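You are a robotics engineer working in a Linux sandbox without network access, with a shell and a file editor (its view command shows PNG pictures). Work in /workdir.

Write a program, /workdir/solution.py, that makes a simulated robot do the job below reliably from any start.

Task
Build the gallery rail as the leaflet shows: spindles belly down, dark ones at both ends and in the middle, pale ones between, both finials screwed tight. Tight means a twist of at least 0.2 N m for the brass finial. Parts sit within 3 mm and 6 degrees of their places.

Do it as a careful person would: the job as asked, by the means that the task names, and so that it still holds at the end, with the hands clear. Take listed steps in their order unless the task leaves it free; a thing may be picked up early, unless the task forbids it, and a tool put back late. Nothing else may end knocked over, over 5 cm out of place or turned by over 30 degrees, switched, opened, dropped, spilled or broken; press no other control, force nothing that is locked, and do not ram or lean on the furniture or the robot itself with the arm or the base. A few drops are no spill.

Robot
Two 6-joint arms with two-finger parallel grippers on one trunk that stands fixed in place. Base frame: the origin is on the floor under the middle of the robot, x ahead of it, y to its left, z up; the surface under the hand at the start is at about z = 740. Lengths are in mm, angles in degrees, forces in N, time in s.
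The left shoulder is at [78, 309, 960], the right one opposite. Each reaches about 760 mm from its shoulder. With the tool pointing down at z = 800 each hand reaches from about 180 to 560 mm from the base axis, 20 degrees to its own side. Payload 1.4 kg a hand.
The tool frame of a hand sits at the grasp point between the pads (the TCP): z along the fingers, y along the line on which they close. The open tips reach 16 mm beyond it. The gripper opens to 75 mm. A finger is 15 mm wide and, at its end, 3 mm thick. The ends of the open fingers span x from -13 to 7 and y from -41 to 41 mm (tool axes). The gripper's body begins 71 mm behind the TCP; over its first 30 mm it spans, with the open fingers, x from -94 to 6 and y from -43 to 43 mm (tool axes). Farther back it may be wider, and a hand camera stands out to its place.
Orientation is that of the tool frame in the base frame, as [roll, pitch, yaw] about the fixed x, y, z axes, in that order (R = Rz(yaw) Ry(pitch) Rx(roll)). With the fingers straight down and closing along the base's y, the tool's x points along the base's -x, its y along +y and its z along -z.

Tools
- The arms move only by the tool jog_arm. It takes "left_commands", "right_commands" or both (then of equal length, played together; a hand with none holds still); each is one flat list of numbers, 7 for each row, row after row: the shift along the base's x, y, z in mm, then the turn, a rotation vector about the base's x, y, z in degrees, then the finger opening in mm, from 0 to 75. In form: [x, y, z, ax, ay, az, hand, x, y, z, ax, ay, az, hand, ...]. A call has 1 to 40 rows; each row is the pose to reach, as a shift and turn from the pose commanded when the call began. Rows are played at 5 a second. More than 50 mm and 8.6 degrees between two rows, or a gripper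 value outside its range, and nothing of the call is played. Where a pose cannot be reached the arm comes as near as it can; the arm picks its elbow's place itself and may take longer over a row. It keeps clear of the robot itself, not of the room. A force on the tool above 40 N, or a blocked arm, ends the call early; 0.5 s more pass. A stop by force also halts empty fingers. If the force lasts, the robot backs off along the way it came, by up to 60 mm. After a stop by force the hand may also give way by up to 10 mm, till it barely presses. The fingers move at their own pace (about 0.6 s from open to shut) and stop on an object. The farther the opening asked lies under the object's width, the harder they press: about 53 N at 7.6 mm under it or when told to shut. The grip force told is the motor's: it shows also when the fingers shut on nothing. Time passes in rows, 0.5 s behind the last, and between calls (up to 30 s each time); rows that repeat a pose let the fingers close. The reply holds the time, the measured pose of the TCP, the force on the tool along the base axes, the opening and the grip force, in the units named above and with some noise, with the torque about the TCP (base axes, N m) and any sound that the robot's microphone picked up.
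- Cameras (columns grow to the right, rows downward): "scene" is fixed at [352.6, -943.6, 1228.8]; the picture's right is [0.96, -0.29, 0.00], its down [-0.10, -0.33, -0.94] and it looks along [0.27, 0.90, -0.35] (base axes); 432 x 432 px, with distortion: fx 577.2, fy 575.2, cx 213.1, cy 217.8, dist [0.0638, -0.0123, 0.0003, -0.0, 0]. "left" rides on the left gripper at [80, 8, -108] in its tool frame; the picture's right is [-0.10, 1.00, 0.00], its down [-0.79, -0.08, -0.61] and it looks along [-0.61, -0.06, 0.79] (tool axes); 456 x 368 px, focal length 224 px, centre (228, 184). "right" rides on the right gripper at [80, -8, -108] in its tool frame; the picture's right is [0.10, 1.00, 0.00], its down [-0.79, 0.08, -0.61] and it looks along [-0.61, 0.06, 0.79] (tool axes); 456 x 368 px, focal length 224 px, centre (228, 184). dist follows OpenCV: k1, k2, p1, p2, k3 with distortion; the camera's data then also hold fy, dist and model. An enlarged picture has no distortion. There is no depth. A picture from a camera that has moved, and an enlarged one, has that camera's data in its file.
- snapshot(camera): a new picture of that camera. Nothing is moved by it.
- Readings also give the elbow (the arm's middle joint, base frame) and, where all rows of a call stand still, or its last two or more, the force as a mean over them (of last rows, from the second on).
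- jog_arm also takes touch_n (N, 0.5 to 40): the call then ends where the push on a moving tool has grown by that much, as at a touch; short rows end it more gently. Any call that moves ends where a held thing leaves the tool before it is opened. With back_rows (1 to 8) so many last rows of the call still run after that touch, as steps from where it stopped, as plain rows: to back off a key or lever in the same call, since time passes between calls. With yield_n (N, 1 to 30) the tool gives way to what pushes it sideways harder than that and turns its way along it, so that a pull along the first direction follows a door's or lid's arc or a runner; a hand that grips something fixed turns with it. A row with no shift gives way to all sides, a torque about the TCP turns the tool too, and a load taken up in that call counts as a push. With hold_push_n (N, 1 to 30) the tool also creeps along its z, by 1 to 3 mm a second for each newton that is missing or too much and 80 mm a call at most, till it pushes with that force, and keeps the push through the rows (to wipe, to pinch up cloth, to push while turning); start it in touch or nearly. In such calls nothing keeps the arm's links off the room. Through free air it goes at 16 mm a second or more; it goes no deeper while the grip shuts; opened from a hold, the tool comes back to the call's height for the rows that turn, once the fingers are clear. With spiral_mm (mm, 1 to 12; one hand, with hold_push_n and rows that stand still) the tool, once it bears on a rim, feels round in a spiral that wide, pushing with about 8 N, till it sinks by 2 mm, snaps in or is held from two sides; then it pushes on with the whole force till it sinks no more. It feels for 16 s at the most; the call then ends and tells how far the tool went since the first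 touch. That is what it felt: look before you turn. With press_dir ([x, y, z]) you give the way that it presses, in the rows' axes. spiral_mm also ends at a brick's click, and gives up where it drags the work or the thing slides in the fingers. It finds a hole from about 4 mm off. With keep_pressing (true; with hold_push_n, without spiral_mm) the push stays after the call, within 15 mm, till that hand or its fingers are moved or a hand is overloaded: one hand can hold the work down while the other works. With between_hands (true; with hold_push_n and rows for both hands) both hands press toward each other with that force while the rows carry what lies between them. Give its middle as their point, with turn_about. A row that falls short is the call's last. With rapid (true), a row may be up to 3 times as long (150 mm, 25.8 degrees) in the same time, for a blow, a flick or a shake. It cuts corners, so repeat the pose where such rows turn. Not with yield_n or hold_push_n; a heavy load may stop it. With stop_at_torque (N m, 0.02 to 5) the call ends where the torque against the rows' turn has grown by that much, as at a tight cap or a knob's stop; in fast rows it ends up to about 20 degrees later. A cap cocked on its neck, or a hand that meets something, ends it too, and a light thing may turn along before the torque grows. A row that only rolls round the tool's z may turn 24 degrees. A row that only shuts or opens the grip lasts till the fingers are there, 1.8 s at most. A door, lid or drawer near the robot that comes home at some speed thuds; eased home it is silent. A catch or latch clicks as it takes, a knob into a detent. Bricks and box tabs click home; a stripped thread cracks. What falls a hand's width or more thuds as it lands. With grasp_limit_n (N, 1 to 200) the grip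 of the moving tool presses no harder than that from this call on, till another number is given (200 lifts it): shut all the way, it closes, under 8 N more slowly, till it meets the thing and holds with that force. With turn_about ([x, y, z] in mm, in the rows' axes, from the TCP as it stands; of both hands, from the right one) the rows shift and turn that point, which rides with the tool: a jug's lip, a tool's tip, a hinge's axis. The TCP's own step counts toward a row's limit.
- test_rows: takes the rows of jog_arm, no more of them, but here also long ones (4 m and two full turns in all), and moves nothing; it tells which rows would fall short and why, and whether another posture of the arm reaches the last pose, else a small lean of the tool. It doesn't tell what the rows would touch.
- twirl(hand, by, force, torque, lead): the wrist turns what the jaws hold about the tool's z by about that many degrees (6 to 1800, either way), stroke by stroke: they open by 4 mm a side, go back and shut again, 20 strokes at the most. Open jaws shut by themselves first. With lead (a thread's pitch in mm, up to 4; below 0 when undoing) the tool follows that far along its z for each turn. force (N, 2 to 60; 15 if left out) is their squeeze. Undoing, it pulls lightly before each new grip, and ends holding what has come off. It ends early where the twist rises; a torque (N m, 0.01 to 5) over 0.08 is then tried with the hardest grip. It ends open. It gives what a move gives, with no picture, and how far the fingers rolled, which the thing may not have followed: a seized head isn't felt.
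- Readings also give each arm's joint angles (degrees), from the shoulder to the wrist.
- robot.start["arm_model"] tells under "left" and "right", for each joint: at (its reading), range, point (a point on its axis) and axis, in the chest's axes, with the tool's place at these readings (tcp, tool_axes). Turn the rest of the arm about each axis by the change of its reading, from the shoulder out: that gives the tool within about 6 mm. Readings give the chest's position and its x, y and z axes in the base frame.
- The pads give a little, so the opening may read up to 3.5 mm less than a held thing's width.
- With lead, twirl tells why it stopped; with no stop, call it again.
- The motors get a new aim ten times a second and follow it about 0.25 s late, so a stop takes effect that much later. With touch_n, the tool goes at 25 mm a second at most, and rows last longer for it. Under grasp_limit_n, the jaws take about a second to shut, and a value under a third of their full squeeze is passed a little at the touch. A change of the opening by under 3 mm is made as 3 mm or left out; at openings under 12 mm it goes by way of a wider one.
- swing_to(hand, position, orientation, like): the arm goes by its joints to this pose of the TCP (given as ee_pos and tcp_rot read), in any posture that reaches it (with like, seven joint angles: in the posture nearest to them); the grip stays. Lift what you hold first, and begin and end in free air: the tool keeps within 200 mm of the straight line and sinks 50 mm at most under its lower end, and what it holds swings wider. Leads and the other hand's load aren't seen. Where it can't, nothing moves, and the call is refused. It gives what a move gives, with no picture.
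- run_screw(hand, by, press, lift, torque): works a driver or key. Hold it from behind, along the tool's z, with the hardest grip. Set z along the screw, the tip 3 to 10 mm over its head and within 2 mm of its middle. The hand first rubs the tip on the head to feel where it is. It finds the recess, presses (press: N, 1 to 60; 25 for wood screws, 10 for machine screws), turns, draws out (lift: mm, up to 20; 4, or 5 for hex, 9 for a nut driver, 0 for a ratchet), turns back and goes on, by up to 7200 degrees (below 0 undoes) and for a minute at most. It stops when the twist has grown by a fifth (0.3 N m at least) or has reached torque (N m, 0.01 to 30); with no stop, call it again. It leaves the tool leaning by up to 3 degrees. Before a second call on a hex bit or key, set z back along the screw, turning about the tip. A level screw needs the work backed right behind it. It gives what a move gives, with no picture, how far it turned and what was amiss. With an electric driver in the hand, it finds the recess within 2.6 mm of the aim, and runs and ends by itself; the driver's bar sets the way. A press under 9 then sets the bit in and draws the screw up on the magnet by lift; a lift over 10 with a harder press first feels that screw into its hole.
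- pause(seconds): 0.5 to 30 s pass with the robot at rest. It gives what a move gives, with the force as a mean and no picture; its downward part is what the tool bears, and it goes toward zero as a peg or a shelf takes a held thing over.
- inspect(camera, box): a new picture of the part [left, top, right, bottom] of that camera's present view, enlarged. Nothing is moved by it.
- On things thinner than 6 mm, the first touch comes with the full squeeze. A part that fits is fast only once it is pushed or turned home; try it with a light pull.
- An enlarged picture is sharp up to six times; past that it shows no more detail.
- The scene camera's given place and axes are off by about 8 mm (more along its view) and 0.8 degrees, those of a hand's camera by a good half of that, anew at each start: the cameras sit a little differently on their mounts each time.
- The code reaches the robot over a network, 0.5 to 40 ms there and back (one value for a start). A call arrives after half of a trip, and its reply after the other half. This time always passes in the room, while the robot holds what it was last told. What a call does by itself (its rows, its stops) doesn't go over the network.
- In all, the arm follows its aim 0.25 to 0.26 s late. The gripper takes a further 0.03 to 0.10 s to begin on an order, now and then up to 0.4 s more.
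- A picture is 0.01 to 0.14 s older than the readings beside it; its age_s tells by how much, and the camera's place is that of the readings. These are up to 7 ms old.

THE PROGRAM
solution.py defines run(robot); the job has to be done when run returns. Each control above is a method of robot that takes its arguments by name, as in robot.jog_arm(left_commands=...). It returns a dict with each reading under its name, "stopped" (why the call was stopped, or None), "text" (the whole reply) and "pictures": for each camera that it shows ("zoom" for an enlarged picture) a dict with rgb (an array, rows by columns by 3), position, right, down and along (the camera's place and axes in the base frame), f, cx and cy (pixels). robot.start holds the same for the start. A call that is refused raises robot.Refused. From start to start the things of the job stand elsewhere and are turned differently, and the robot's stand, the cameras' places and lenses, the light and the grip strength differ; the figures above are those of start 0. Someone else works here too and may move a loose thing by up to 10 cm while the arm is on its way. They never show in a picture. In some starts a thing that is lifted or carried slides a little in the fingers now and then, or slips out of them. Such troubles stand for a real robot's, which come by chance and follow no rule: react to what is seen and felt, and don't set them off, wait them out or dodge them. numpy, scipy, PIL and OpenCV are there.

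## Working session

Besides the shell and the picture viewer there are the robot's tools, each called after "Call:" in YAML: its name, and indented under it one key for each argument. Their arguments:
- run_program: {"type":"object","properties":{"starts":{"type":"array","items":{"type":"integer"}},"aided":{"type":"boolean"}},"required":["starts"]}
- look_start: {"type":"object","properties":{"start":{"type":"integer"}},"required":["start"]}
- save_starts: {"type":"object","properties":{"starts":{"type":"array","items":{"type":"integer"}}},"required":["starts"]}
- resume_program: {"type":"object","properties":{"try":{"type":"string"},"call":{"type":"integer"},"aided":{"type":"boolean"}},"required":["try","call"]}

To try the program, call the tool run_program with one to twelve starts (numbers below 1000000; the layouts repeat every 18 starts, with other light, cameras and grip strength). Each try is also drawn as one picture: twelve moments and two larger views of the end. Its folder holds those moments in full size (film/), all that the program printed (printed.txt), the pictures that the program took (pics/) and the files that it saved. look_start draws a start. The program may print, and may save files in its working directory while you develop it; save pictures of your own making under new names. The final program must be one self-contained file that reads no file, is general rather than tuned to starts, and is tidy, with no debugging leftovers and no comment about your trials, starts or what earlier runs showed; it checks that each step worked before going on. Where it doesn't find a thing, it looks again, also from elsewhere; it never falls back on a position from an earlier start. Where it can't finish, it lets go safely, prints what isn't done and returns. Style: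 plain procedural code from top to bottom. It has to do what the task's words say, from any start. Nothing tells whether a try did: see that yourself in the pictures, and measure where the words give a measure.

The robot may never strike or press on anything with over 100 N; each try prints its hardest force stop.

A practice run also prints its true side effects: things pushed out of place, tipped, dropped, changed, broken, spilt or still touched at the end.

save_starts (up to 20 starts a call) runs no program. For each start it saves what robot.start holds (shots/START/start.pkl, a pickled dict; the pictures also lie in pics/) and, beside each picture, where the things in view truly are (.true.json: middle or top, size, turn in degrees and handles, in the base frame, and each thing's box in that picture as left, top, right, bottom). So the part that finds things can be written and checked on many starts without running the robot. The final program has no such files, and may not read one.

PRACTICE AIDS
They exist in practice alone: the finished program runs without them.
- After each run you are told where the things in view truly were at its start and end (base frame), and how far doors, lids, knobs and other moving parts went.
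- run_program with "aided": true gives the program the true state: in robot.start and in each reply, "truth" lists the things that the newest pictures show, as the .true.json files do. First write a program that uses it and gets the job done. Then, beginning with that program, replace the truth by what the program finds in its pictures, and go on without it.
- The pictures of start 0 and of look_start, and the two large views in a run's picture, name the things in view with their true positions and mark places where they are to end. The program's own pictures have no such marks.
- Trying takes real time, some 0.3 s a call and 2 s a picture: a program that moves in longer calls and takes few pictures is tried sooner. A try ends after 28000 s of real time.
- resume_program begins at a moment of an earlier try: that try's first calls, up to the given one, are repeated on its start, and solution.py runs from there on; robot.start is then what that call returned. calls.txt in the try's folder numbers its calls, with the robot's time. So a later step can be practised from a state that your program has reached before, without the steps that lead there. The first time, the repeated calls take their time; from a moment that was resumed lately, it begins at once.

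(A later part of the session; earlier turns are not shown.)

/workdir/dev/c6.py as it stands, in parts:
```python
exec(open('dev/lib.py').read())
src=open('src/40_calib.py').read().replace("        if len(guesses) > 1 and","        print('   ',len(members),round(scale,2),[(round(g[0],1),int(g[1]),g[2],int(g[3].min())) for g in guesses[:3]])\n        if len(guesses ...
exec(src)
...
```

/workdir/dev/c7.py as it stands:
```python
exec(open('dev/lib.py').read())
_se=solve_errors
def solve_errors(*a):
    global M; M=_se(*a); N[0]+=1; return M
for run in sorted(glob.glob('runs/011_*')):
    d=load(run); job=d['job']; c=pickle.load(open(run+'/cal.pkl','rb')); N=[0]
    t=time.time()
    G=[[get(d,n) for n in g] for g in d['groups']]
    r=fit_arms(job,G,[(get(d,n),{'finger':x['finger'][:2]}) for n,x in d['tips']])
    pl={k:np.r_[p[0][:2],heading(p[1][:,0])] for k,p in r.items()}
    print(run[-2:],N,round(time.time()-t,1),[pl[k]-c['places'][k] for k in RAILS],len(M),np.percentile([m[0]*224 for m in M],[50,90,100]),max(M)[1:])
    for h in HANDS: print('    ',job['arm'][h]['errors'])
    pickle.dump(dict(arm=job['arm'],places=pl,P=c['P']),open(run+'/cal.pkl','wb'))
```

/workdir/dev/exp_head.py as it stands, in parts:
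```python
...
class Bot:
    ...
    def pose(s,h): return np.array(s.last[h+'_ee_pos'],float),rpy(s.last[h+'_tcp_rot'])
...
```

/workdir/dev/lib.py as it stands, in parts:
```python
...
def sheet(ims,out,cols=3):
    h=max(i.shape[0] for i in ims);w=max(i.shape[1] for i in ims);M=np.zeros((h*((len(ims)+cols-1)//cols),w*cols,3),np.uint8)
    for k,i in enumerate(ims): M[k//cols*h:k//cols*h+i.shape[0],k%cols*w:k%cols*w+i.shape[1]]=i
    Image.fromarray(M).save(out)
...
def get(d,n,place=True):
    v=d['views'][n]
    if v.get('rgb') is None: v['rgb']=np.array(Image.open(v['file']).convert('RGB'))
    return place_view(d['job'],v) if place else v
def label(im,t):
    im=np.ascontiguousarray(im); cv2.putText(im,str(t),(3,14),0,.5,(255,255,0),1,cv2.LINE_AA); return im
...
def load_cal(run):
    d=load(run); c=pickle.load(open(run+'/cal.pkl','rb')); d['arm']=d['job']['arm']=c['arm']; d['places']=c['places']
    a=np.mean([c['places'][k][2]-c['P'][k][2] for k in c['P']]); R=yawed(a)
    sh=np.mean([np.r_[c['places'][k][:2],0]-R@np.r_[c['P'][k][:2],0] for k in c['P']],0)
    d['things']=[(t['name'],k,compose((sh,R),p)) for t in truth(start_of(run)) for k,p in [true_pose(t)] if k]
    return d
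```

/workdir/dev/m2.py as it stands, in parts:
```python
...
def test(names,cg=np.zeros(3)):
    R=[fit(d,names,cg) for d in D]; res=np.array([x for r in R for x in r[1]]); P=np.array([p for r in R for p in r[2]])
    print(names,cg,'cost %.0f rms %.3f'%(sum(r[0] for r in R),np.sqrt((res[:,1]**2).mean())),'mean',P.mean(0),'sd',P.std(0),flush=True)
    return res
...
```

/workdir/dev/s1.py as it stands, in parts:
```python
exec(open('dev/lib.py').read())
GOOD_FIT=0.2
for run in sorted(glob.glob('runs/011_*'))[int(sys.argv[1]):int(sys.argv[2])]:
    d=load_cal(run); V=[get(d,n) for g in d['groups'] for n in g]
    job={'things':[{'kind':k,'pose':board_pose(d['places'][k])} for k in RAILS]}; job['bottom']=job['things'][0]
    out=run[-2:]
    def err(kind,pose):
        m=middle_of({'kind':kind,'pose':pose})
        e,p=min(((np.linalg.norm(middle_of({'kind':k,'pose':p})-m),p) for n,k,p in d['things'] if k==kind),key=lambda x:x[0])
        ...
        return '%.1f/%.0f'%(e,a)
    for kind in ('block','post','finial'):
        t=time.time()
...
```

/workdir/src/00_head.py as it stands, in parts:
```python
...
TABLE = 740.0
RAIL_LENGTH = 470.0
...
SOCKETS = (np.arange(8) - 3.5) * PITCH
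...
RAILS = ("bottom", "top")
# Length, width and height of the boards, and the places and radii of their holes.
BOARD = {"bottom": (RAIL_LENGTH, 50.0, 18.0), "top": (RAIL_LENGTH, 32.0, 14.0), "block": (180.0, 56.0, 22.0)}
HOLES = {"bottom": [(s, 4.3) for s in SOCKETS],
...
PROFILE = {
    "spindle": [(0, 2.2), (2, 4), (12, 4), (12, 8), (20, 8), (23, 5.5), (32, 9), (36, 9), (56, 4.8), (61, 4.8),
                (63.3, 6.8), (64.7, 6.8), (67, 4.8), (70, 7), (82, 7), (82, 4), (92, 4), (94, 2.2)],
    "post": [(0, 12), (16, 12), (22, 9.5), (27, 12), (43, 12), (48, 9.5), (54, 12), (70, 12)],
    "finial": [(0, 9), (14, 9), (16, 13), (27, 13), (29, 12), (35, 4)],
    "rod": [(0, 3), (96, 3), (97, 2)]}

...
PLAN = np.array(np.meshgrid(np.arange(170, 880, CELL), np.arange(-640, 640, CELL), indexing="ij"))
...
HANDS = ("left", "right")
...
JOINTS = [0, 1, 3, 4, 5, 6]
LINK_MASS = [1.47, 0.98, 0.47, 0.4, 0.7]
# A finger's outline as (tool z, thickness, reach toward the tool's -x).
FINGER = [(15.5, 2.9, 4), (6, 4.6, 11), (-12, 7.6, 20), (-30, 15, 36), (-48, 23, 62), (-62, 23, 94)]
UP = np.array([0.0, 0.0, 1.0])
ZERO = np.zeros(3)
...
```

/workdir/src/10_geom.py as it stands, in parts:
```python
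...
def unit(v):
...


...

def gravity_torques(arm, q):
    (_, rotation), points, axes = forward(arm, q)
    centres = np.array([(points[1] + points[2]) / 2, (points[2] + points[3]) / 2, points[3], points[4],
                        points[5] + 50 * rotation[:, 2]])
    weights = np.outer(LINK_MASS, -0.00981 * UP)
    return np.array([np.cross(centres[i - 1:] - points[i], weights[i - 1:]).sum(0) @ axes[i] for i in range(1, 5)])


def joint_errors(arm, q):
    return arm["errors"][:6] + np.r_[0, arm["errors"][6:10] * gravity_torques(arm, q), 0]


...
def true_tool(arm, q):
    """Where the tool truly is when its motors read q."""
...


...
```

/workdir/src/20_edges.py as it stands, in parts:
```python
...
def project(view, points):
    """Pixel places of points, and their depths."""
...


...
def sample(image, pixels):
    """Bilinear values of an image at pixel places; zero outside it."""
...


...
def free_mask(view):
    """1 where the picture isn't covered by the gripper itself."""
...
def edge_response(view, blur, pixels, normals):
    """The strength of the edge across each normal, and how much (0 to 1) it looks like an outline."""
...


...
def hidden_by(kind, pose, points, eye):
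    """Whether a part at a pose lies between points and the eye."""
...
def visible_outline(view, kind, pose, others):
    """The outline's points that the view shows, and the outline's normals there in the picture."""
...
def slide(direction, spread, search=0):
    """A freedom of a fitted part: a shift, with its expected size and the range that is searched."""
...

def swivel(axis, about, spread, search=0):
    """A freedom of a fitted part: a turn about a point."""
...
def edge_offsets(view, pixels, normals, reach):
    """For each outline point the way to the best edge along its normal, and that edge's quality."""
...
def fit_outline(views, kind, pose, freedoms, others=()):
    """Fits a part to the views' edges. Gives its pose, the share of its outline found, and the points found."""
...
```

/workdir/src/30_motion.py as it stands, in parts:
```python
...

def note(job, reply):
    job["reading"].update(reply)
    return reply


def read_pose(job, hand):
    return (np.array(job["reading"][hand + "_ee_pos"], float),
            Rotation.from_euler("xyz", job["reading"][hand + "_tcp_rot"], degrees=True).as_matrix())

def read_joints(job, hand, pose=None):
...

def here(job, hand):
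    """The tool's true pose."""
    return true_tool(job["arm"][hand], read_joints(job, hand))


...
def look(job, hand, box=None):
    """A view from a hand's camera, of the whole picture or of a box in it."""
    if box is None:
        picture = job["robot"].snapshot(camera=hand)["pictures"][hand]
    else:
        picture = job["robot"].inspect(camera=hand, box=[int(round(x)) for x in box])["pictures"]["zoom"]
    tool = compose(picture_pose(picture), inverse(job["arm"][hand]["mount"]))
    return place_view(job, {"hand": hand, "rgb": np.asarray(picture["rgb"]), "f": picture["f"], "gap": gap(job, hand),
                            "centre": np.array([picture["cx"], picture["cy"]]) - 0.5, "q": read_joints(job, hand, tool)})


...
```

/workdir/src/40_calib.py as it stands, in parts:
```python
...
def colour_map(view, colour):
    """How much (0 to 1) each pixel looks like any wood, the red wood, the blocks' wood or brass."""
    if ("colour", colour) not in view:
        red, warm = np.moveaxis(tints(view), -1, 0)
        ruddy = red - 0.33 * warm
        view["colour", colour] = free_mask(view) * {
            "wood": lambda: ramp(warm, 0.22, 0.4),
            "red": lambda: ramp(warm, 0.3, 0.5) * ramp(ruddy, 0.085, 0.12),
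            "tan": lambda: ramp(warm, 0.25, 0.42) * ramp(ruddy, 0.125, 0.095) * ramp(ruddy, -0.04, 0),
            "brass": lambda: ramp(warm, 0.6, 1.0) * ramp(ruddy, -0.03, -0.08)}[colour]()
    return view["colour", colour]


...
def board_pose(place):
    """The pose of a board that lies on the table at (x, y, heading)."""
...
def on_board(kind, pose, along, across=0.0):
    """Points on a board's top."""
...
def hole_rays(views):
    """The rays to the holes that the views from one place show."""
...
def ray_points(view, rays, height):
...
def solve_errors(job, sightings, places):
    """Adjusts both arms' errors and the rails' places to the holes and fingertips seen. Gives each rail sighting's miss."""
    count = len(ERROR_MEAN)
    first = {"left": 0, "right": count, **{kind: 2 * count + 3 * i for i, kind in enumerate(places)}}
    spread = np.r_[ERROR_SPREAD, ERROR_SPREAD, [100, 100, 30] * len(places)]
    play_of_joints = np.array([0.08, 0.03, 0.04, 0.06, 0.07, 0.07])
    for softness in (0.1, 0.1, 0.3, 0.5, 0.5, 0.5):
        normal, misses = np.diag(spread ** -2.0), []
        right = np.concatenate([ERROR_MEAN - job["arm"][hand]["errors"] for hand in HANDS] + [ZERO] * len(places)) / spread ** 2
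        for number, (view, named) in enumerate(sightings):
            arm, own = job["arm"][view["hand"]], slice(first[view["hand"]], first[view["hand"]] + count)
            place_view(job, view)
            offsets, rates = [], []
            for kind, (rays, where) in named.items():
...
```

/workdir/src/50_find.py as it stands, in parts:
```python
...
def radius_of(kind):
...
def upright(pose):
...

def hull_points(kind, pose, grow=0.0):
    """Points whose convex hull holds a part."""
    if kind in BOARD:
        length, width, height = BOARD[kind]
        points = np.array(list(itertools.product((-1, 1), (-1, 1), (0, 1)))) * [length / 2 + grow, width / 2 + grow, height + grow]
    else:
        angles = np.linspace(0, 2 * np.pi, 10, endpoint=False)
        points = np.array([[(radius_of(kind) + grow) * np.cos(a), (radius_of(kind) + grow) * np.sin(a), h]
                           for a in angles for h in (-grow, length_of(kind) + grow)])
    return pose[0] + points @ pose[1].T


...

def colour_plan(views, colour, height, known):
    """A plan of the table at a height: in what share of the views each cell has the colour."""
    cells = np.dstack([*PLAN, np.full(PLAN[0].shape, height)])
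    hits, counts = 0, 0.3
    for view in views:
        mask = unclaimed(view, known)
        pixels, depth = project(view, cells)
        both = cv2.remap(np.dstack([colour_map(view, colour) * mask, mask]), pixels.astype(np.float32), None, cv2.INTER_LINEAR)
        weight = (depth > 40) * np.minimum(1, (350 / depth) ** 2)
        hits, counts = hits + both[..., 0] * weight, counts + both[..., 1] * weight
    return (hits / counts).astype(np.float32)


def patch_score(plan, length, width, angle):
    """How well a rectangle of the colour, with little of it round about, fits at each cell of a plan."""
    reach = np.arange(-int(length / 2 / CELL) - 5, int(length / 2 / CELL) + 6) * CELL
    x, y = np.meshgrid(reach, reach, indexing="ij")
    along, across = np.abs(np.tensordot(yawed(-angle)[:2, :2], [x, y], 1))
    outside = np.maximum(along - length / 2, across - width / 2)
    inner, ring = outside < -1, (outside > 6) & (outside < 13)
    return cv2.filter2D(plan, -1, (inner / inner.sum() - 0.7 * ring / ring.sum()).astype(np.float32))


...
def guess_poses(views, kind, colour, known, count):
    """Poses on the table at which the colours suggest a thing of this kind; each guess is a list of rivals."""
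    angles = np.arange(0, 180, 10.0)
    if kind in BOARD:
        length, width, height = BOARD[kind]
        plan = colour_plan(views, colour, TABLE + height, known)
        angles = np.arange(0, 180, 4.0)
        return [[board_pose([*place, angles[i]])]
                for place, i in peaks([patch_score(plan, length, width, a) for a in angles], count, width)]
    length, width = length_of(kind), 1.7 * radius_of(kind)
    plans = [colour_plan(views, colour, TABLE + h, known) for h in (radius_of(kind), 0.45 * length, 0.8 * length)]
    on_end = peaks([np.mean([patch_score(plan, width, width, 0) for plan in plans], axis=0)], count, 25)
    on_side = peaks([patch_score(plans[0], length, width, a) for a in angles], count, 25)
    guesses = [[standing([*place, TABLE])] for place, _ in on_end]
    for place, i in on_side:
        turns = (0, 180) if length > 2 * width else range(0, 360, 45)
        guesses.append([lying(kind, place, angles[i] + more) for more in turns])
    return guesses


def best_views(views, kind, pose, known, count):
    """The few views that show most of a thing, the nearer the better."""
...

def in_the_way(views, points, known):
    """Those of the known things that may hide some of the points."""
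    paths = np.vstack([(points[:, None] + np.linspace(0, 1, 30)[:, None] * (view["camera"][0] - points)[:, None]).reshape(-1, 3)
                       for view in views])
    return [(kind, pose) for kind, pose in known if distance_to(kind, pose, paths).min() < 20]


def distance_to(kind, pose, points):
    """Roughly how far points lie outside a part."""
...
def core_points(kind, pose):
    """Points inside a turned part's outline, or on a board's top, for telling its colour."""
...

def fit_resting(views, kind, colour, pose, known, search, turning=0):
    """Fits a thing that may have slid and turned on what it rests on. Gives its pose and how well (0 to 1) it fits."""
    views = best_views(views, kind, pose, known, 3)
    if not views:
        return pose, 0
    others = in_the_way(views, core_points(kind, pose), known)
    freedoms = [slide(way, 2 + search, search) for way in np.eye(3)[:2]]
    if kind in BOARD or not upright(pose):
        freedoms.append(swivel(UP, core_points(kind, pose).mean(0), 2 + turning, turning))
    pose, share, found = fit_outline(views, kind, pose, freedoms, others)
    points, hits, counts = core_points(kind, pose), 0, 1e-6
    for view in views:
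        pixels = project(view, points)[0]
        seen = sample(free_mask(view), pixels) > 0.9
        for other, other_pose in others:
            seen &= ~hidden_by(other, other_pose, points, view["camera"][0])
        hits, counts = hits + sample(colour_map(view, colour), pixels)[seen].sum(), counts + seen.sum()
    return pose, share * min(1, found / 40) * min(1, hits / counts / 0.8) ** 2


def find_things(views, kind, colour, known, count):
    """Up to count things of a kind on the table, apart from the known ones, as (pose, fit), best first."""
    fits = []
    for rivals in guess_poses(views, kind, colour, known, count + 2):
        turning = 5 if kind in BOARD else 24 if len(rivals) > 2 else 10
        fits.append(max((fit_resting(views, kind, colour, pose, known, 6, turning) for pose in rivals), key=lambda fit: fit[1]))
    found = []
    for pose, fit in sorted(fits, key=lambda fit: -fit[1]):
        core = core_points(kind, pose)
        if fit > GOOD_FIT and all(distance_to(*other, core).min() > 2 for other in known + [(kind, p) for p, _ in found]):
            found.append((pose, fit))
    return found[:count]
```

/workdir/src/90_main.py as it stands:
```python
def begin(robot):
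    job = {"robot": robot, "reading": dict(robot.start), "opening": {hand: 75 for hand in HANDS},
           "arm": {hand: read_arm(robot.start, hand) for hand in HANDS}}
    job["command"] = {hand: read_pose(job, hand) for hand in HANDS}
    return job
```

```bash
cd /workdir && cat > dev/m5.py <<'EOF'
exec(open('dev/lib.py').read())
def tri(L):
    A=sum(np.eye(3)-np.outer(r,r) for o,r in L); b=sum((np.eye(3)-np.outer(r,r))@o for o,r in L); x=np.linalg.solve(A,b)
    return x,np.sqrt(np.mean([np.sum(((np.eye(3)-np.outer(r,r))@(x-o))**2) for o,r in L]))
for run in sorted(glob.glob('runs/011_*')):
    d=load_cal(run); out=run[-2:]
    T=[('post',p[0]+70*UP) for n,k,p in d['things'] if k=='post']+[(k,x) for k in RAILS for x in on_board(k,board_pose(d['places'][k]),SOCKETS[[0,3,7]])]
    for k,pt in T:
        L=[]
        for gi,g in enumerate(d['groups']):
            V=[get(d,n) for n in g]; P=ray_points(V[0],hole_rays(V),pt[2])
            if len(P):
                e=np.linalg.norm(P-pt,axis=1); i=e.argmin()
                if e[i]<13: L.append((V[0]['camera'][0],unit(P[i]-V[0]['camera'][0])))
        if len(L)>3: x,r=tri(L); out+=' %s %s %.1f'%(k[0],(x-pt).round(1) if k=='post' else (x-pt).round(1)[2],r)
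    print(out)
EOF
python3 dev/m5.py
```

```text
18 p [ 1.  -1.6  2.5] 0.8 p [ 3.  -1.3  1.3] 1.0 b -0.3 0.9 b 0.2 1.1 b -0.0 1.0 t -0.4 0.9 t -0.0 0.9 t -0.2 0.9
19 p [1.5 0.2 0.2] 0.7 p [-0.4  0.3 -3.3] 0.9 b -0.1 0.9 b -0.0 0.8 b 0.3 1.0 t 0.2 0.6 t 0.1 0.6 t -0.2 0.8
20 p [ 0.3  0.1 -2.9] 0.9 b -0.3 0.9 b 0.1 0.9 b 0.4 0.9 t 0.0 0.7 t -0.2 0.7 t -0.2 0.7
21 p [1.1 0.5 1.1] 1.4 p [ 0.7  0.3 -3.2] 0.5 b -0.1 0.7 b 0.1 0.8 b 0.0 0.8 t -0.3 1.6 t -0.1 1.4 t -0.1 0.8
24 p [-0.6  0.2  2.2] 0.7 b -0.7 0.6 b -0.1 0.6 b 0.3 0.8 t -0.1 0.6 t -0.2 0.7 t -0.4 0.9
26 p [ 1.  -0.  -0.6] 0.7 p [ 0.9  0.2 -3.5] 1.2 b -0.6 0.9 b -0.3 0.8 b 0.4 0.9 t -0.1 0.7 t -0.3 0.8 t -0.3 0.9
27 p [-0.4  0.5 -0.9] 0.8 p [ 0.3 -0.3  0.6] 0.7 b 0.1 0.9 b -0.0 1.0 b -0.0 1.1 t -0.1 0.9 t -0.2 0.9 t 0.1 0.8
28 p [ 2.5  0.5 -2.6] 0.6 b 0.1 0.8 b 0.2 1.0 b 0.4 0.9 t -0.4 0.9 t -0.3 1.0 t 0.1 1.1
29 p [-0.1 -0.4 -2.8] 0.6 b -0.5 0.9 b -0.1 0.9 b 0.6 0.8 t 0.1 0.8 t 0.1 0.7 t -0.1 0.8
30 p [-0.9 -0.3 -2.5] 0.7 b 0.2 0.6 b -0.0 0.7 b -0.3 0.9 t -0.1 0.6 t -0.0 0.7 t 0.0 0.7
```

```bash
cd /workdir && cat > dev/m3.py <<'EOF'
exec(open('dev/m2.py').read().split("if __name__")[0])
for h in [(18,19.5,21),(19,20,22)][int(sys.argv[1])]:
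    BOARD['bottom']=(470,50,h); print(h,end=' '); test(['d0','b4'])
BOARD['bottom']=(470,50,20)
import copy
D0=copy.deepcopy(D)
for s in [(.99,1.005),(.995,1.01)][int(sys.argv[1])]:
    D=copy.deepcopy(D0)
    for d in D:
        for x in d['S']: x['named']={k:(r,a*s) for k,(r,a) in x['named'].items()}
    print('scale',s,end=' '); test(['d0','b4'])
EOF
python3 dev/m3.py 0 > out/a & python3 dev/m3.py 1 > out/b; wait; cat out/a out/b | sort
```

```text
18 ['d0', 'b4'] [0. 0. 0.] cost 2545 rms 0.290 mean [-0.07  0.12] sd [0.02 0.04]
19 ['d0', 'b4'] [0. 0. 0.] cost 2530 rms 0.287 mean [-0.07  0.12] sd [0.02 0.04]
19.5 ['d0', 'b4'] [0. 0. 0.] cost 2569 rms 0.287 mean [-0.07  0.12] sd [0.02 0.04]
20 ['d0', 'b4'] [0. 0. 0.] cost 2639 rms 0.286 mean [-0.07  0.12] sd [0.02 0.04]
21 ['d0', 'b4'] [0. 0. 0.] cost 2875 rms 0.287 mean [-0.07  0.11] sd [0.02 0.04]
22 ['d0', 'b4'] [0. 0. 0.] cost 3237 rms 0.291 mean [-0.07  0.11] sd [0.02 0.04]
scale 0.99 ['d0', 'b4'] [0. 0. 0.] cost 3506 rms 0.382 mean [-0.06  0.09] sd [0.02 0.04]
scale 0.995 ['d0', 'b4'] [0. 0. 0.] cost 2878 rms 0.318 mean [-0.06  0.1 ] sd [0.02 0.04]
scale 1.005 ['d0', 'b4'] [0. 0. 0.] cost 2889 rms 0.296 mean [-0.07  0.13] sd [0.02 0.04]
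scale 1.01 ['d0', 'b4'] [0. 0. 0.] cost 3499 rms 0.343 mean [-0.07  0.15] sd [0.02 0.04]
```

```bash
cd /workdir && cat > dev/m6.py <<'EOF'
exec(open('dev/lib.py').read())
res={}
for run in sorted(glob.glob('runs/011_*'))[:6]:
    d=load_cal(run)
    for g in d['groups']:
        for n in g:
            v=get(d,n); eye=v['camera'][0]
            for k in RAILS:
                L,W,H=BOARD[k]; pose=board_pose(d['places'][k]); le=(eye-pose[0])@pose[1]
                if abs(le[1])<110: continue
                al=np.arange(-220,221,4.); s=np.sign(le[1]); out=[]
                for ac,dz in ((s*W/2,0),(s*W/2,-H),(-s*W/2,0)):
                    pts=on_board(k,pose,al,ac)+dz*UP; px,dep=project(v,pts); ok=(sample(free_mask(v),px)>.9)&(dep<330)
                    if ok.sum()<25: break
                    pts=pts[ok]; px=px[ok]; t=unit(project(v,pts+pose[1][:,0])[0]-px); nr=np.c_[t[:,1],-t[:,0]]
                    zs=np.arange(-5,5.01,.1)
                    sc=edge_response(v,1.0,project(v,pts+zs[:,None,None]*UP)[0],nr)[0].mean(1)
                    out.append(zs[sc.argmax()])
                if len(out)==3: res.setdefault(k,[]).append(out+[H+out[0]-out[1]])
for k,x in res.items(): print(k,len(x),np.percentile(x,[25,50,75],axis=0))
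EOF
python3 dev/m6.py
```

```text
top 26 [[ 0.02  0.15 -0.1  13.43]
 [ 0.35  0.85  0.15 13.7 ]
 [ 1.07  1.45  0.65 13.9 ]]
bottom 30 [[ 0.3  -0.9  -0.3  19.  ]
 [ 0.5  -0.55 -0.1  19.1 ]
 [ 0.87 -0.25  0.2  19.27]]
```

```bash
cd /workdir && python3 - <<'EOF'
import re
def sub(f,a,b):
    s=open(f).read(); assert a in s,(f,a); open(f,'w').write(s.replace(a,b))
sub('src/00_head.py','(RAIL_LENGTH, 50.0, 18.0)','(RAIL_LENGTH, 50.0, 19.0)')
sub('src/00_head.py','"rod": [(0, 3), (96, 3), (97, 2)]','"rod": [(0, 3), (95, 3), (96, 2)]')
sub('src/10_geom.py','''axes[i] for i in range(1, 5)])''','''axes[i] for i in range(1, 5)])''')
sub('src/10_geom.py','''    return arm["errors"][:6] + np.r_[0, arm["errors"][6:10] * gravity_torques(arm, q), 0]''',
'''    torques = gravity_torques(arm, q)
    return arm["errors"][:6] + np.r_[0, arm["errors"][6:10] * torques, 0] + np.eye(6)[4] * WRIST_PLAY * np.tanh(torques[3] / 0.03)''')
print(open('src/10_geom.py').read().split('def gravity_torques')[1][:900])
EOF
grep -n "torq" dev/m2.py | head -3
```

```text
(arm, q):
    (_, rotation), points, axes = forward(arm, q)
    centres = np.array([(points[1] + points[2]) / 2, (points[2] + points[3]) / 2, points[3], points[4],
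                        points[5] + 50 * rotation[:, 2]])
    weights = np.outer(LINK_MASS, -0.00981 * UP)
    return np.array([np.cross(centres[i - 1:] - points[i], weights[i - 1:]).sum(0) @ axes[i] for i in range(1, 5)])


def joint_errors(arm, q):
    torques = gravity_torques(arm, q)
    return arm["errors"][:6] + np.r_[0, arm["errors"][6:10] * torques, 0] + np.eye(6)[4] * WRIST_PLAY * np.tanh(torques[3] / 0.03)


def base_error(arm):
    tilt = turn(np.r_[arm["errors"][13:15], 0])
    return arm["errors"][10:13] + arm["points"][0] - tilt @ arm["points"][0], tilt


def true_tool(arm, q):
    """Where the tool truly is when its motors read q."""
    return compose(base_error(arm), forward(arm, q + joint_errors(arm, q))[0])

4:def torq(arm,q,cg):
10:    q=s['q']; t=torq(arm,q,cg); F=[];sp=[];mu=[]
```

```bash
cd /workdir && python3 - <<'EOF'
def sub(f,a,b):
    s=open(f).read(); assert a in s,(f,a); open(f,'w').write(s.replace(a,b))
sub('src/00_head.py','LINK_MASS = [1.47, 0.98, 0.47, 0.4, 0.7]\n','''LINK_MASS = [1.47, 0.98, 0.47, 0.4, 0.7]
# Half the backlash of the first joint and of the wrist's middle joint.
BASE_PLAY, WRIST_PLAY = 0.07, 0.12
''')
sub('src/00_head.py','''UP = np.array([0.0, 0.0, 1.0])''','''# The gripper's body, the wrist and the camera, as boxes (low corner, high corner) in the tool's frame.
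HAND_BOXES = np.array([[[-94, -62, -105], [8, 62, -62]], [[-94, -50, -215], [8, 50, -105]],
                       [[0, -24, -150], [100, 24, -92]]], float)
# Nothing on the table reaches up to this height.
CLEAR = 868.0
UP = np.array([0.0, 0.0, 1.0])''')
sub('src/40_calib.py','play_of_joints = np.array([0.08, 0.03, 0.04, 0.06, 0.07, 0.07])','play_of_joints = np.array([0.03, 0.03, 0.03, 0.04, 0.06, 0.08])')
sub('src/30_motion.py','''def note(job, reply):
    job["reading"].update(reply)
    return reply
''','''def note(job, reply):
    """Keeps a reply's readings, and follows how far each arm lags in the backlash of its first joint."""
    before = {hand: read_joints(job, hand)[0] for hand in HANDS}
    job["reading"].update(reply)
    for hand in HANDS:
        job["lag"][hand] = np.clip(job["lag"][hand] + before[hand] - read_joints(job, hand)[0], -BASE_PLAY, BASE_PLAY)
    return reply
''')
sub('src/30_motion.py','''def here(job, hand):
    """The tool's true pose."""
    return true_tool(job["arm"][hand], read_joints(job, hand))
''','''def link_joints(job, hand, pose=None):
    return read_joints(job, hand, pose) + np.eye(6)[0] * job["lag"][hand]


def here(job, hand):
    """The tool's true pose."""
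    return true_tool(job["arm"][hand], link_joints(job, hand))
''')
sub('src/30_motion.py','"q": read_joints(job, hand, tool)})','"q": link_joints(job, hand, tool)})')
sub('src/90_main.py','''"opening": {hand: 75 for hand in HANDS},''','''"opening": dict.fromkeys(HANDS, 75), "lag": dict.fromkeys(HANDS, 0.0),''')
s=open('src/50_find.py').read()
old=s[s.index('def fit_resting'):s.index('def find_things')]
new='''def colour_share(view, kind, colour, pose, others):
    """The share of a thing's visible inside that has the colour."""
    points = core_points(kind, pose)
    pixels = project(view, points)[0]
    seen = sample(free_mask(view), pixels) > 0.9
    for other, other_pose in others:
        seen &= ~hidden_by(other, other_pose, points, view["camera"][0])
    return sample(colour_map(view, colour), pixels)[seen].sum() / max(seen.sum(), 1)


def fit_resting(views, kind, colour, pose, known, search, turning=0):
    """Fits a thing that may have slid and turned on what it rests on. Gives its pose and how well (0 to 1) it fits."""
    fits = []
    freedoms = [slide(way, 2 + search, search) for way in np.eye(3)[:2]]
    if kind in BOARD or not upright(pose):
        freedoms.append(swivel(UP, core_points(kind, pose).mean(0), 2 + turning, turning))
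    for view in best_views(views, kind, pose, known, 3):
        others = in_the_way([view], core_points(kind, pose), known)
        fitted, share, found = fit_outline([view], kind, pose, freedoms, others)
        fits.append((fitted, share * min(1, found / 30) * min(1, colour_share(view, kind, colour, fitted, others) / 0.75) ** 2))
        if fits[0][1] < 0.15:
            break
    if not fits:
        return pose, 0
    return max(fits[:2], key=lambda fit: fit[1])[0], np.mean([fit for _, fit in fits])


'''
open('src/50_find.py','w').write(s.replace(old,new))
EOF
python3 dev/c7.py | grep -v "^  "; python3 dev/s1.py 0 5 >out/a & python3 dev/s1.py 5 10 > out/b; wait; cat out/a out/b
```

```text
18 [4] 2.5 [array([ 1.18, -0.16,  0.  ]), array([ 1.24, -0.17,  0.01])] 37 [0.4  0.68 0.84] (7, 'bottom')
19 [5] 2.8 [array([ 1.03, -0.22,  0.01]), array([ 1.06, -0.13, -0.05])] 38 [0.41 0.65 2.3 ] (21, 'top')
20 [4] 2.7 [array([ 1.48, -0.13,  0.01]), array([ 1.51, -0.1 , -0.02])] 39 [0.48 0.88 1.4 ] (9, 'top')
21 [4] 2.5 [array([ 1.04, -0.04,  0.  ]), array([ 1.08, -0.05, -0.  ])] 37 [0.33 0.77 1.12] (21, 'top')
24 [4] 2.5 [array([ 1.29, -0.21,  0.03]), array([ 1.31, -0.18, -0.03])] 38 [0.42 0.66 0.88] (21, 'top')
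26 [5] 2.8 [array([ 1.41, -0.09,  0.01]), array([ 1.43, -0.06, -0.03])] 41 [0.46 0.79 1.45] (21, 'top')
27 [4] 2.6 [array([ 0.97, -0.15, -0.08]), array([ 1.07, -0.07, -0.02])] 40 [0.46 0.94 1.59] (21, 'top')
28 [4] 2.6 [array([ 0.83, -0.05,  0.01]), array([ 0.84, -0.1 ,  0.01])] 37 [0.54 0.96 1.28] (6, 'bottom')
29 [4] 2.7 [array([ 1.06, -0.2 , -0.02]), array([ 1.03, -0.11, -0.05])] 36 [0.39 0.87 1.35] (21, 'top')
30 [4] 2.6 [array([ 0.81, -0.21, -0.02]), array([ 0.82, -0.21, -0.01])] 37 [0.35 0.64 1.75] (21, 'top')
18 | block 1.2s 0.73(3.3/-1) 0.67(2.5/-1) 0.32(438.4/2) | post 2.4s 0.94(1.4/0) 0.87(2.4/0) | finial 1.9s 0.55(2.2/2) 0.49(8.1/90)
19 | block 1.0s 0.74(1.2/-0) 0.70(0.2/-0) | post 1.8s 0.93(3.6/0) 0.86(1.2/0) 0.22(18.2/0) | finial 2.4s 0.51(3.1/4) 0.45(1.6/5)
20 | block 1.1s 0.76(1.2/-1) 0.76(1.6/-1) | post 1.7s 0.86(1.6/0) 0.73(0.9/0) | finial 1.9s 0.65(2.6/3) 0.51(2.6/0)
21 | block 1.1s 0.75(1.3/-1) 0.71(1.2/0) 0.21(483.1/88) | post 1.8s 0.90(0.4/0) 0.86(0.5/0) 0.20(146.1/90) | finial 1.8s 0.61(4.4/90) 0.55(1.5/0)
24 | block 1.0s 0.76(1.2/-0) 0.73(1.4/-0) | post 2.1s 0.89(1.7/0) 0.76(4.1/0) | finial 1.7s 0.58(1.1/1) 0.51(5.2/90)
26 | block 1.2s 0.72(1.8/0) 0.71(1.4/-0) | post 1.9s 0.87(1.1/0) 0.87(0.6/0) 0.22(24.9/0) 0.21(198.2/90) | finial 2.2s 0.51(1.0/3) 0.46(4.3/55)
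27 | block 1.0s 0.77(0.2/0) 0.58(1.2/-0) 0.29(330.4/0) | post 1.6s 0.89(1.9/0) 0.80(0.6/0) | finial 1.9s 0.64(0.9/0) 0.55(6.6/90)
28 | block 1.2s 0.81(1.4/0) 0.78(0.8/-1) | post 1.7s 0.96(0.8/0) 0.90(1.6/0) 0.38(53.4/90) | finial 1.7s 0.82(1.4/3) 0.61(1.0/0)
29 | block 1.1s 0.77(1.2/0) 0.76(0.3/-0) | post 1.8s 0.82(1.6/0) 0.62(4.1/0) 0.30(214.9/90) | finial 1.7s 0.48(2.7/2) 0.40(3.6/56)
30 | block 1.2s 0.79(1.7/0) 0.72(1.4/-1) | post 1.9s 0.95(2.2/0) 0.82(1.1/0) 0.50(14.4/0) 0.40(21.8/0) | finial 1.6s 0.58(5.6/90) 0.55(4.0/90)
```

```bash
cd /workdir && python3 - <<'EOF'
s=open('src/50_find.py').read()
old=s[s.index('def hull_points'):s.index('def colour_plan')]
new='''def convex_pieces(kind, pose, grow=0.0):
    """Sets of points whose convex hulls make up a part, grown by some mm."""
    if kind in BOARD:
        length, width, height = BOARD[kind]
        pieces = np.array([list(itertools.product((-1, 1), (-1, 1), (0, 1)))]) * [length / 2 + grow, width / 2 + grow, height + grow]
    else:
        angles = np.linspace(0, 2 * np.pi, 16, endpoint=False)
        rings = np.array([np.c_[(r + grow) * np.cos(angles), (r + grow) * np.sin(angles), np.full(16, h)] for h, r in PROFILE[kind]])
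        rings[[0, -1], :, 2] += [[-grow], [grow]]
        pieces = np.concatenate([rings[:-1], rings[1:]], axis=1)
    return pose[0] + pieces @ pose[1].T


def silhouette(view, parts, grow=0.0):
    """1 where the picture shows one of the parts, given as (kind, pose)."""
    mask = np.zeros(view["rgb"].shape[:2], np.uint8)
    for kind, pose in parts:
        pixels, depth = project(view, convex_pieces(kind, pose, grow))
        if depth.max() > 20 and (pixels.max((0, 1)) > 0).all() and (pixels.min((0, 1)) < mask.shape[::-1]).all():
            for piece in np.clip(pixels * 8, -1e5, 1e5).round().astype(np.int32):
                cv2.fillConvexPoly(mask, cv2.convexHull(piece), 1, shift=3)
    return mask


def unclaimed(view, known):
    """1 where the picture shows neither the gripper nor one of the known things."""
    return free_mask(view) * (1 - silhouette(view, known, 2.5))


'''
s=s.replace(old,new)
old=s[s.index('def colour_plan'):s.index('def patch_score')]
new='''def colour_plans(views, colour, heights, known):
    """Plans of the table at some heights: in what share of the views each cell has the colour."""
    cells = np.vstack([np.dstack([*PLAN, np.full(PLAN[0].shape, TABLE + height)]) for height in heights]).astype(np.float32)
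    hits, counts = 0, 0.3
    for view in views:
        mask = unclaimed(view, known)
        pixels, depth = project(view, cells)
        both = cv2.remap(np.dstack([colour_map(view, colour) * mask, mask]), pixels.astype(np.float32), None, cv2.INTER_LINEAR)
        weight = (depth > 40) * np.minimum(1, (350 / depth) ** 2)
        hits, counts = hits + both[..., 0] * weight, counts + both[..., 1] * weight
    return np.split((hits / counts).astype(np.float32), len(heights))


'''
s=s.replace(old,new)
s=s.replace('plan = colour_plan(views, colour, TABLE + height, known)','plan, = colour_plans(views, colour, [height], known)')
s=s.replace('plans = [colour_plan(views, colour, TABLE + h, known) for h in (radius_of(kind), 0.45 * length, 0.8 * length)]','plans = colour_plans(views, colour, [radius_of(kind), 0.45 * length, 0.8 * length], known)')
old=s[s.index('def colour_share'):s.index('def fit_resting')]
new='''def colour_match(view, kind, colour, pose, known):
    """How well (0 to 1) the colour fills a thing's silhouette and ends at it."""
    inside, around = silhouette(view, [(kind, pose)]), silhouette(view, [(kind, pose)], 5)
    doubtful = [(other, other_pose) for other, other_pose in known if colour != "brass" or other == "finial"]
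    front = silhouette(view, in_the_way([view], core_points(kind, pose), known, 4), 1.5)
    weight = free_mask(view) * (1 - front) * np.maximum(inside, around * (1 - silhouette(view, doubtful, 2)))
    found = colour_map(view, colour)
    return (weight * inside * found).sum() / ((weight * np.maximum(inside, found)).sum() + 1e-6)


'''
s=s.replace(old,new)
s=s.replace('''fits.append((fitted, share * min(1, found / 30) * min(1, colour_share(view, kind, colour, fitted, others) / 0.75) ** 2))''',
'''fits.append((fitted, np.sqrt(share) * min(1, found / 30) * colour_match(view, kind, colour, fitted, known)))''')
s=s.replace('def in_the_way(views, points, known):','def in_the_way(views, points, known, margin=20):').replace('distance_to(kind, pose, paths).min() < 20]','distance_to(kind, pose, paths).min() < margin]')
s=s.replace('np.linspace(0, 1, 30)[:, None] * (view["camera"][0] - points)[:, None]','np.arange(6, 200, 4)[:, None] * unit(view["camera"][0] - points)[:, None]')
open('src/50_find.py','w').write(s)
EOF
python3 dev/s1.py 0 5 >out/a & python3 dev/s1.py 5 10 > out/b; wait; cat out/a out/b
```

```text
18 | block 1.2s 0.72(3.3/-1) 0.65(2.5/-1) 0.28(438.4/2) | post 2.3s 0.95(1.4/0) 0.90(2.4/0) | finial 2.0s 0.51(2.2/2) 0.40(8.1/90)
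19 | block 1.0s 0.72(1.2/-0) 0.67(0.2/-0) 0.21(415.0/-7) | post 1.8s 0.90(1.2/0) 0.89(2.1/0) 0.27(18.2/0) | finial 2.1s 0.47(2.7/0) 0.46(1.6/5)
20 | block 1.1s 0.73(1.6/-1) 0.72(1.2/-1) 0.24(405.5/2) | post 1.9s 0.87(1.6/0) 0.72(0.9/0) 0.23(171.0/90) | finial 2.0s 0.53(0.9/8) 0.48(2.6/0)
21 | block 1.1s 0.75(1.3/-1) 0.68(1.2/0) 0.26(483.1/88) | post 2.1s 0.92(0.4/0) 0.82(0.7/0) 0.22(146.1/90) 0.21(25.6/0) | finial 2.0s 0.50(1.4/0) 0.49(1.5/0)
24 | block 1.4s 0.73(1.2/-0) 0.72(1.4/-0) | post 2.3s 0.93(1.7/0) 0.79(3.1/0) 0.29(40.0/90) 0.22(21.5/0) | finial 1.8s 0.55(1.1/1) 0.52(5.2/90)
26 | block 1.3s 0.71(1.4/-0) 0.69(1.8/0) | post 1.8s 0.91(0.6/0) 0.87(1.1/0) 0.30(26.2/0) 0.25(26.5/0) | finial 2.2s 0.53(0.9/2) 0.50(1.0/3)
27 | block 0.9s 0.75(0.2/0) 0.62(0.9/0) 0.37(331.4/0) | post 1.6s 0.90(1.9/0) 0.84(0.6/0) | finial 2.0s 0.57(0.9/0) 0.51(6.6/90)
28 | block 1.3s 0.78(1.4/0) 0.71(0.8/-1) | post 1.8s 0.91(0.8/0) 0.88(1.0/0) 0.45(53.9/90) | finial 1.7s 0.62(1.4/3) 0.54(1.0/0)
29 | block 1.2s 0.75(1.7/-0) 0.73(0.3/-0) | post 2.1s 0.94(4.1/0) 0.84(1.6/0) 0.28(214.9/90) | finial 1.9s 0.44(1.0/5) 0.41(2.7/2)
30 | block 1.3s 0.75(1.7/0) 0.72(1.4/-1) | post 2.2s 0.91(2.2/0) 0.84(1.0/0) 0.53(14.4/0) 0.45(57.8/90) | finial 1.8s 0.51(3.2/0) 0.45(1.4/0)
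```

```bash
cd /workdir && cat > dev/s3.py <<'EOF'
exec(open('dev/lib.py').read())
def crop(v,kind,pose,img,size=200):
    px=(project(v,convex_pieces(kind,pose,5).reshape(-1,3))[0]); c=(px.min(0)+px.max(0))/2; s=(px.max(0)-px.min(0)).max()
    M=np.array([[size/s,0,size/2-c[0]*size/s],[0,size/s,size/2-c[1]*size/s]])
    im=cv2.warpAffine(img,M,(size,size),flags=cv2.INTER_CUBIC)
    for u in project(v,visible_outline(v,kind,pose,())[0])[0]: cv2.circle(im,tuple(int(x) for x in (M@np.r_[u,1])*16),10,(255,0,255),-1,cv2.LINE_AA,4)
    return im
if __name__=='__main__':
  ims=[]
  for run in ('runs/011_start18','runs/011_start24','runs/011_start27','runs/011_start29'):
    d=load_cal(run); V=[get(d,n) for g in d['groups'] for n in g]
    for n,k,p in d['things']:
        if k!='finial': continue
        K=[(k2,p2) for _,k2,p2 in d['things'] if k2!='finial']
        for v in best_views(V,k,p,K,2):
            q,f=fit_resting([v],k,'brass',p,K,6,10)
            ims+=[label(crop(v,k,q,v['rgb'],240),'%.2f'%f),crop(v,k,q,np.dstack([(colour_map(v,'brass')*255).astype(np.uint8)]*3),240)]
  sheet(ims,'out/c1.png',8)
EOF
python3 dev/s3.py
```

```text
(no output)
```

View /workdir/out/c1.png

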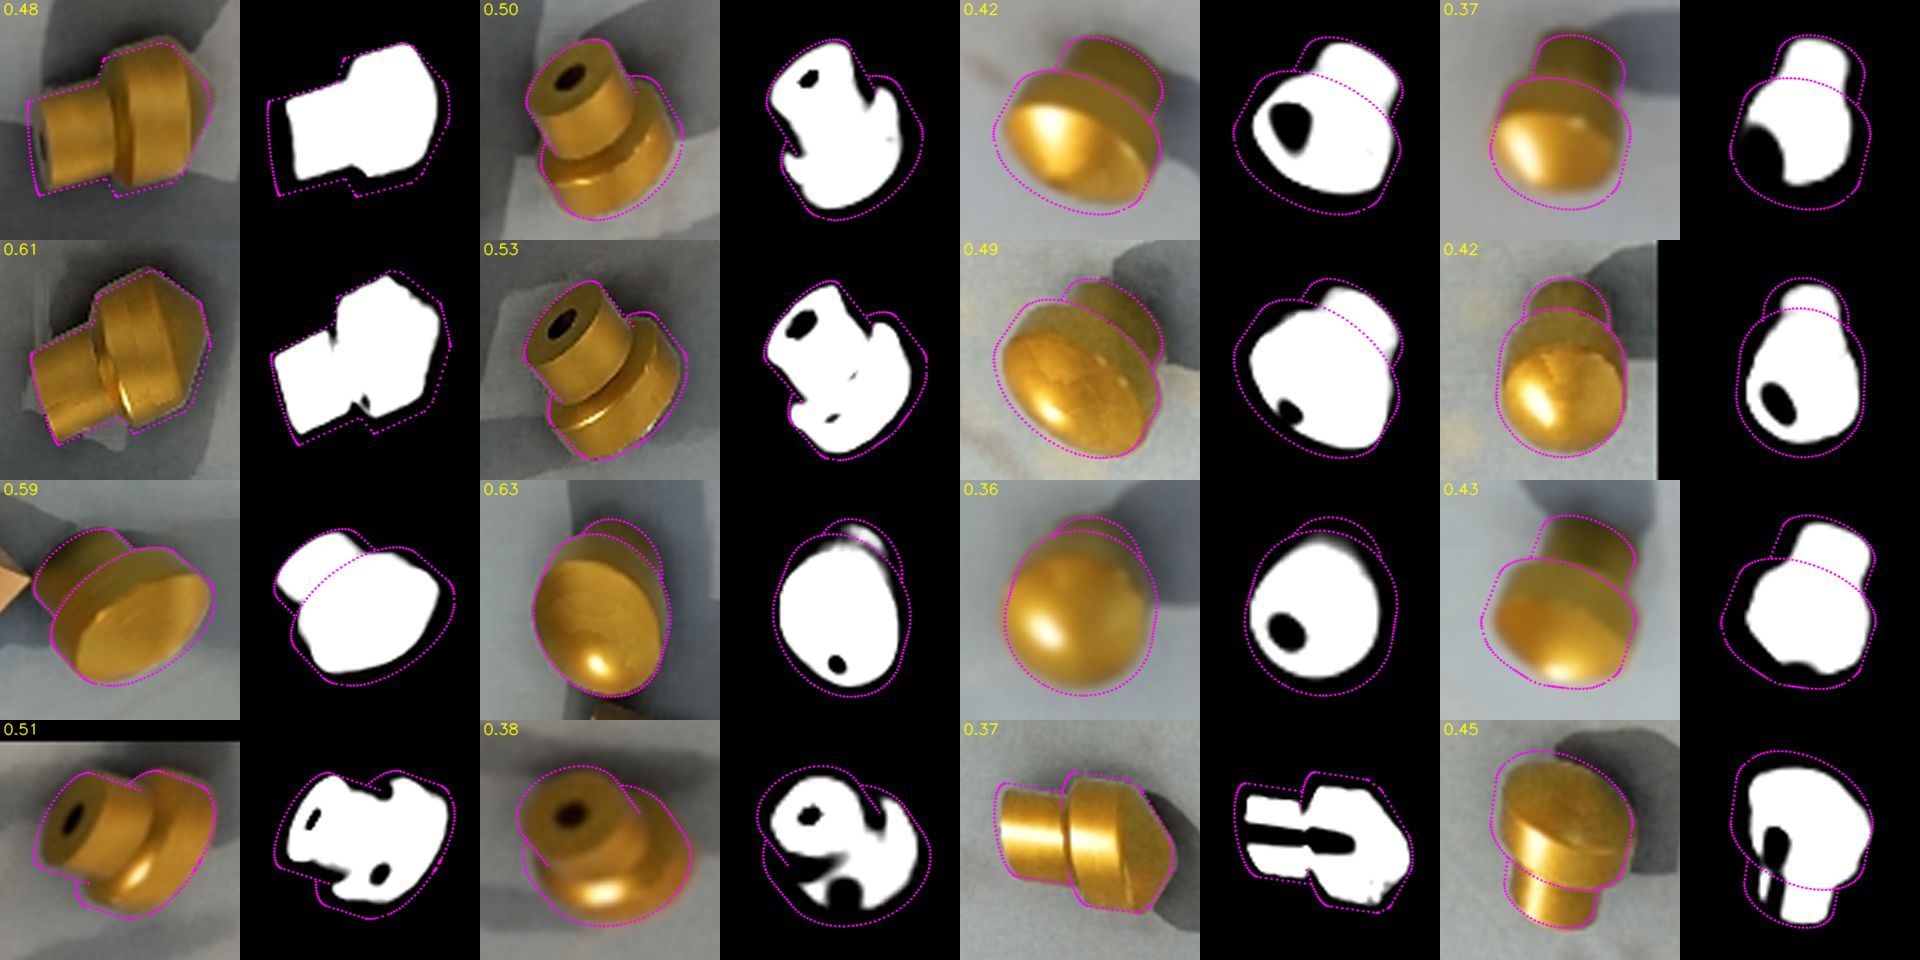

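```bash
cd /workdir && sed -i 's/"brass": lambda: ramp(warm, 0.6, 1.0) \* ramp(ruddy, -0.03, -0.08)}/"brass": lambda: ramp(warm, 0.3, 0.55) * ramp(ruddy, 0.005, -0.025)}/' src/40_calib.py && cat > dev/prof.py <<'EOF'
exec(open('dev/lib.py').read())
def tune(kind,cases,make,x,steps,rounds=3):
    """cases: [view,pose,freedoms,others]"""
    def refit():
        for c in cases: c[1]=fit_outline([c[0]],kind,c[1],c[2],c[3])[0]
    def score(x):
        PROFILE[kind]=make(x); tot=0
        for v,p,fr,o in cases:
            p=fit_outline([v],kind,p,[dict(f,search=0) for f in fr],o)[0]
            pts,nr=visible_outline(v,kind,p,o); off,q=edge_offsets(v,project(v,pts)[0],nr,4)
            tot+=(q*np.exp(-.5*(off/.9)**2)).sum()/max(len(q),1)
        return tot/len(cases)
    x=np.array(x,float); PROFILE[kind]=make(x); refit(); best=score(x); print('start',best)
    for r in range(rounds):
        for i in range(len(x)):
            for s in (1,-1):
                moved=False
                while True:
                    y=x.copy(); y[i]+=s*steps[i]/2**r; sc=score(y)
                    if sc>best+1e-4: x,best,moved=y,sc,True
                    else: break
                if moved: break
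        print(r,x,best,flush=True)
    return x
if __name__=='__main__':
    cases=[]
    for run in sorted(glob.glob('runs/011_*')):
        d=load_cal(run); V=[get(d,n) for g in d['groups'] for n in g]
        for n,k,p in d['things']:
            if k!='finial': continue
            K=[(k2,p2) for _,k2,p2 in d['things'] if k2!='finial']
            for v in best_views(V,k,p,K,1):
                cases.append([v,p,[slide(w,8,6) for w in np.eye(3)[:2]],in_the_way([v],core_points(k,p),K)])
    tune('finial',cases,lambda x:[(x[7],x[0]),(x[1],x[0]),(x[2],x[3]),(x[4],x[3]),(x[6],x[5])],[8.7,14,16,12.7,26,3,35,0],[.3,.8,.8,.3,.8,1,.5,.4])
EOF
time python3 dev/prof.py
```

```text
start 0.6206508464943984
0 [ 8.4 12.4 16.8 12.4 26.8  2.  35.   0.4] 0.6993860052343581
1 [ 8.4  12.4  16.8  12.25 26.8   2.5  35.    0.2 ] 0.7095277023103155
2 [ 8.32 12.4  16.8  12.25 26.8   2.25 34.88  0.2 ] 0.7117217906517289
real	0m11.826s
user	0m11.911s
sys	0m0.116s
```

```bash
cd /workdir && sed -i 's/"finial": \[.*\],/"finial": [(0, 8.5), (12.5, 8.5), (16.8, 12.5), (27, 12.5), (35, 2.5)],/' src/00_head.py && python3 dev/s1.py 0 5 >out/a & cd /workdir; sleep 1; python3 dev/s1.py 5 10 > out/b; wait; cat out/a out/b | sed 's/| block.*| finial/finial/'
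```

```text
18 finial 1.9s 0.80(3.0/2) 0.64(8.3/90)
19 finial 2.4s 0.79(0.6/1) 0.78(2.3/0)
20 finial 2.2s 0.82(2.5/0) 0.81(1.6/4)
21 finial 2.0s 0.82(0.7/0) 0.65(1.1/0)
24 finial 3.0s 0.86(1.0/0) 0.85(1.0/0) 0.24(21.8/90)
26 finial 2.8s 0.80(0.6/2) 0.80(0.8/2)
27 finial 2.8s 0.86(0.7/0) 0.71(1.9/0)
28 finial 2.6s 0.83(2.2/0) 0.82(0.6/2)
29 finial 2.8s 0.79(1.1/2) 0.73(1.2/1)
30 finial 2.4s 0.83(1.6/0) 0.73(2.0/0) 0.26(24.8/90)
```

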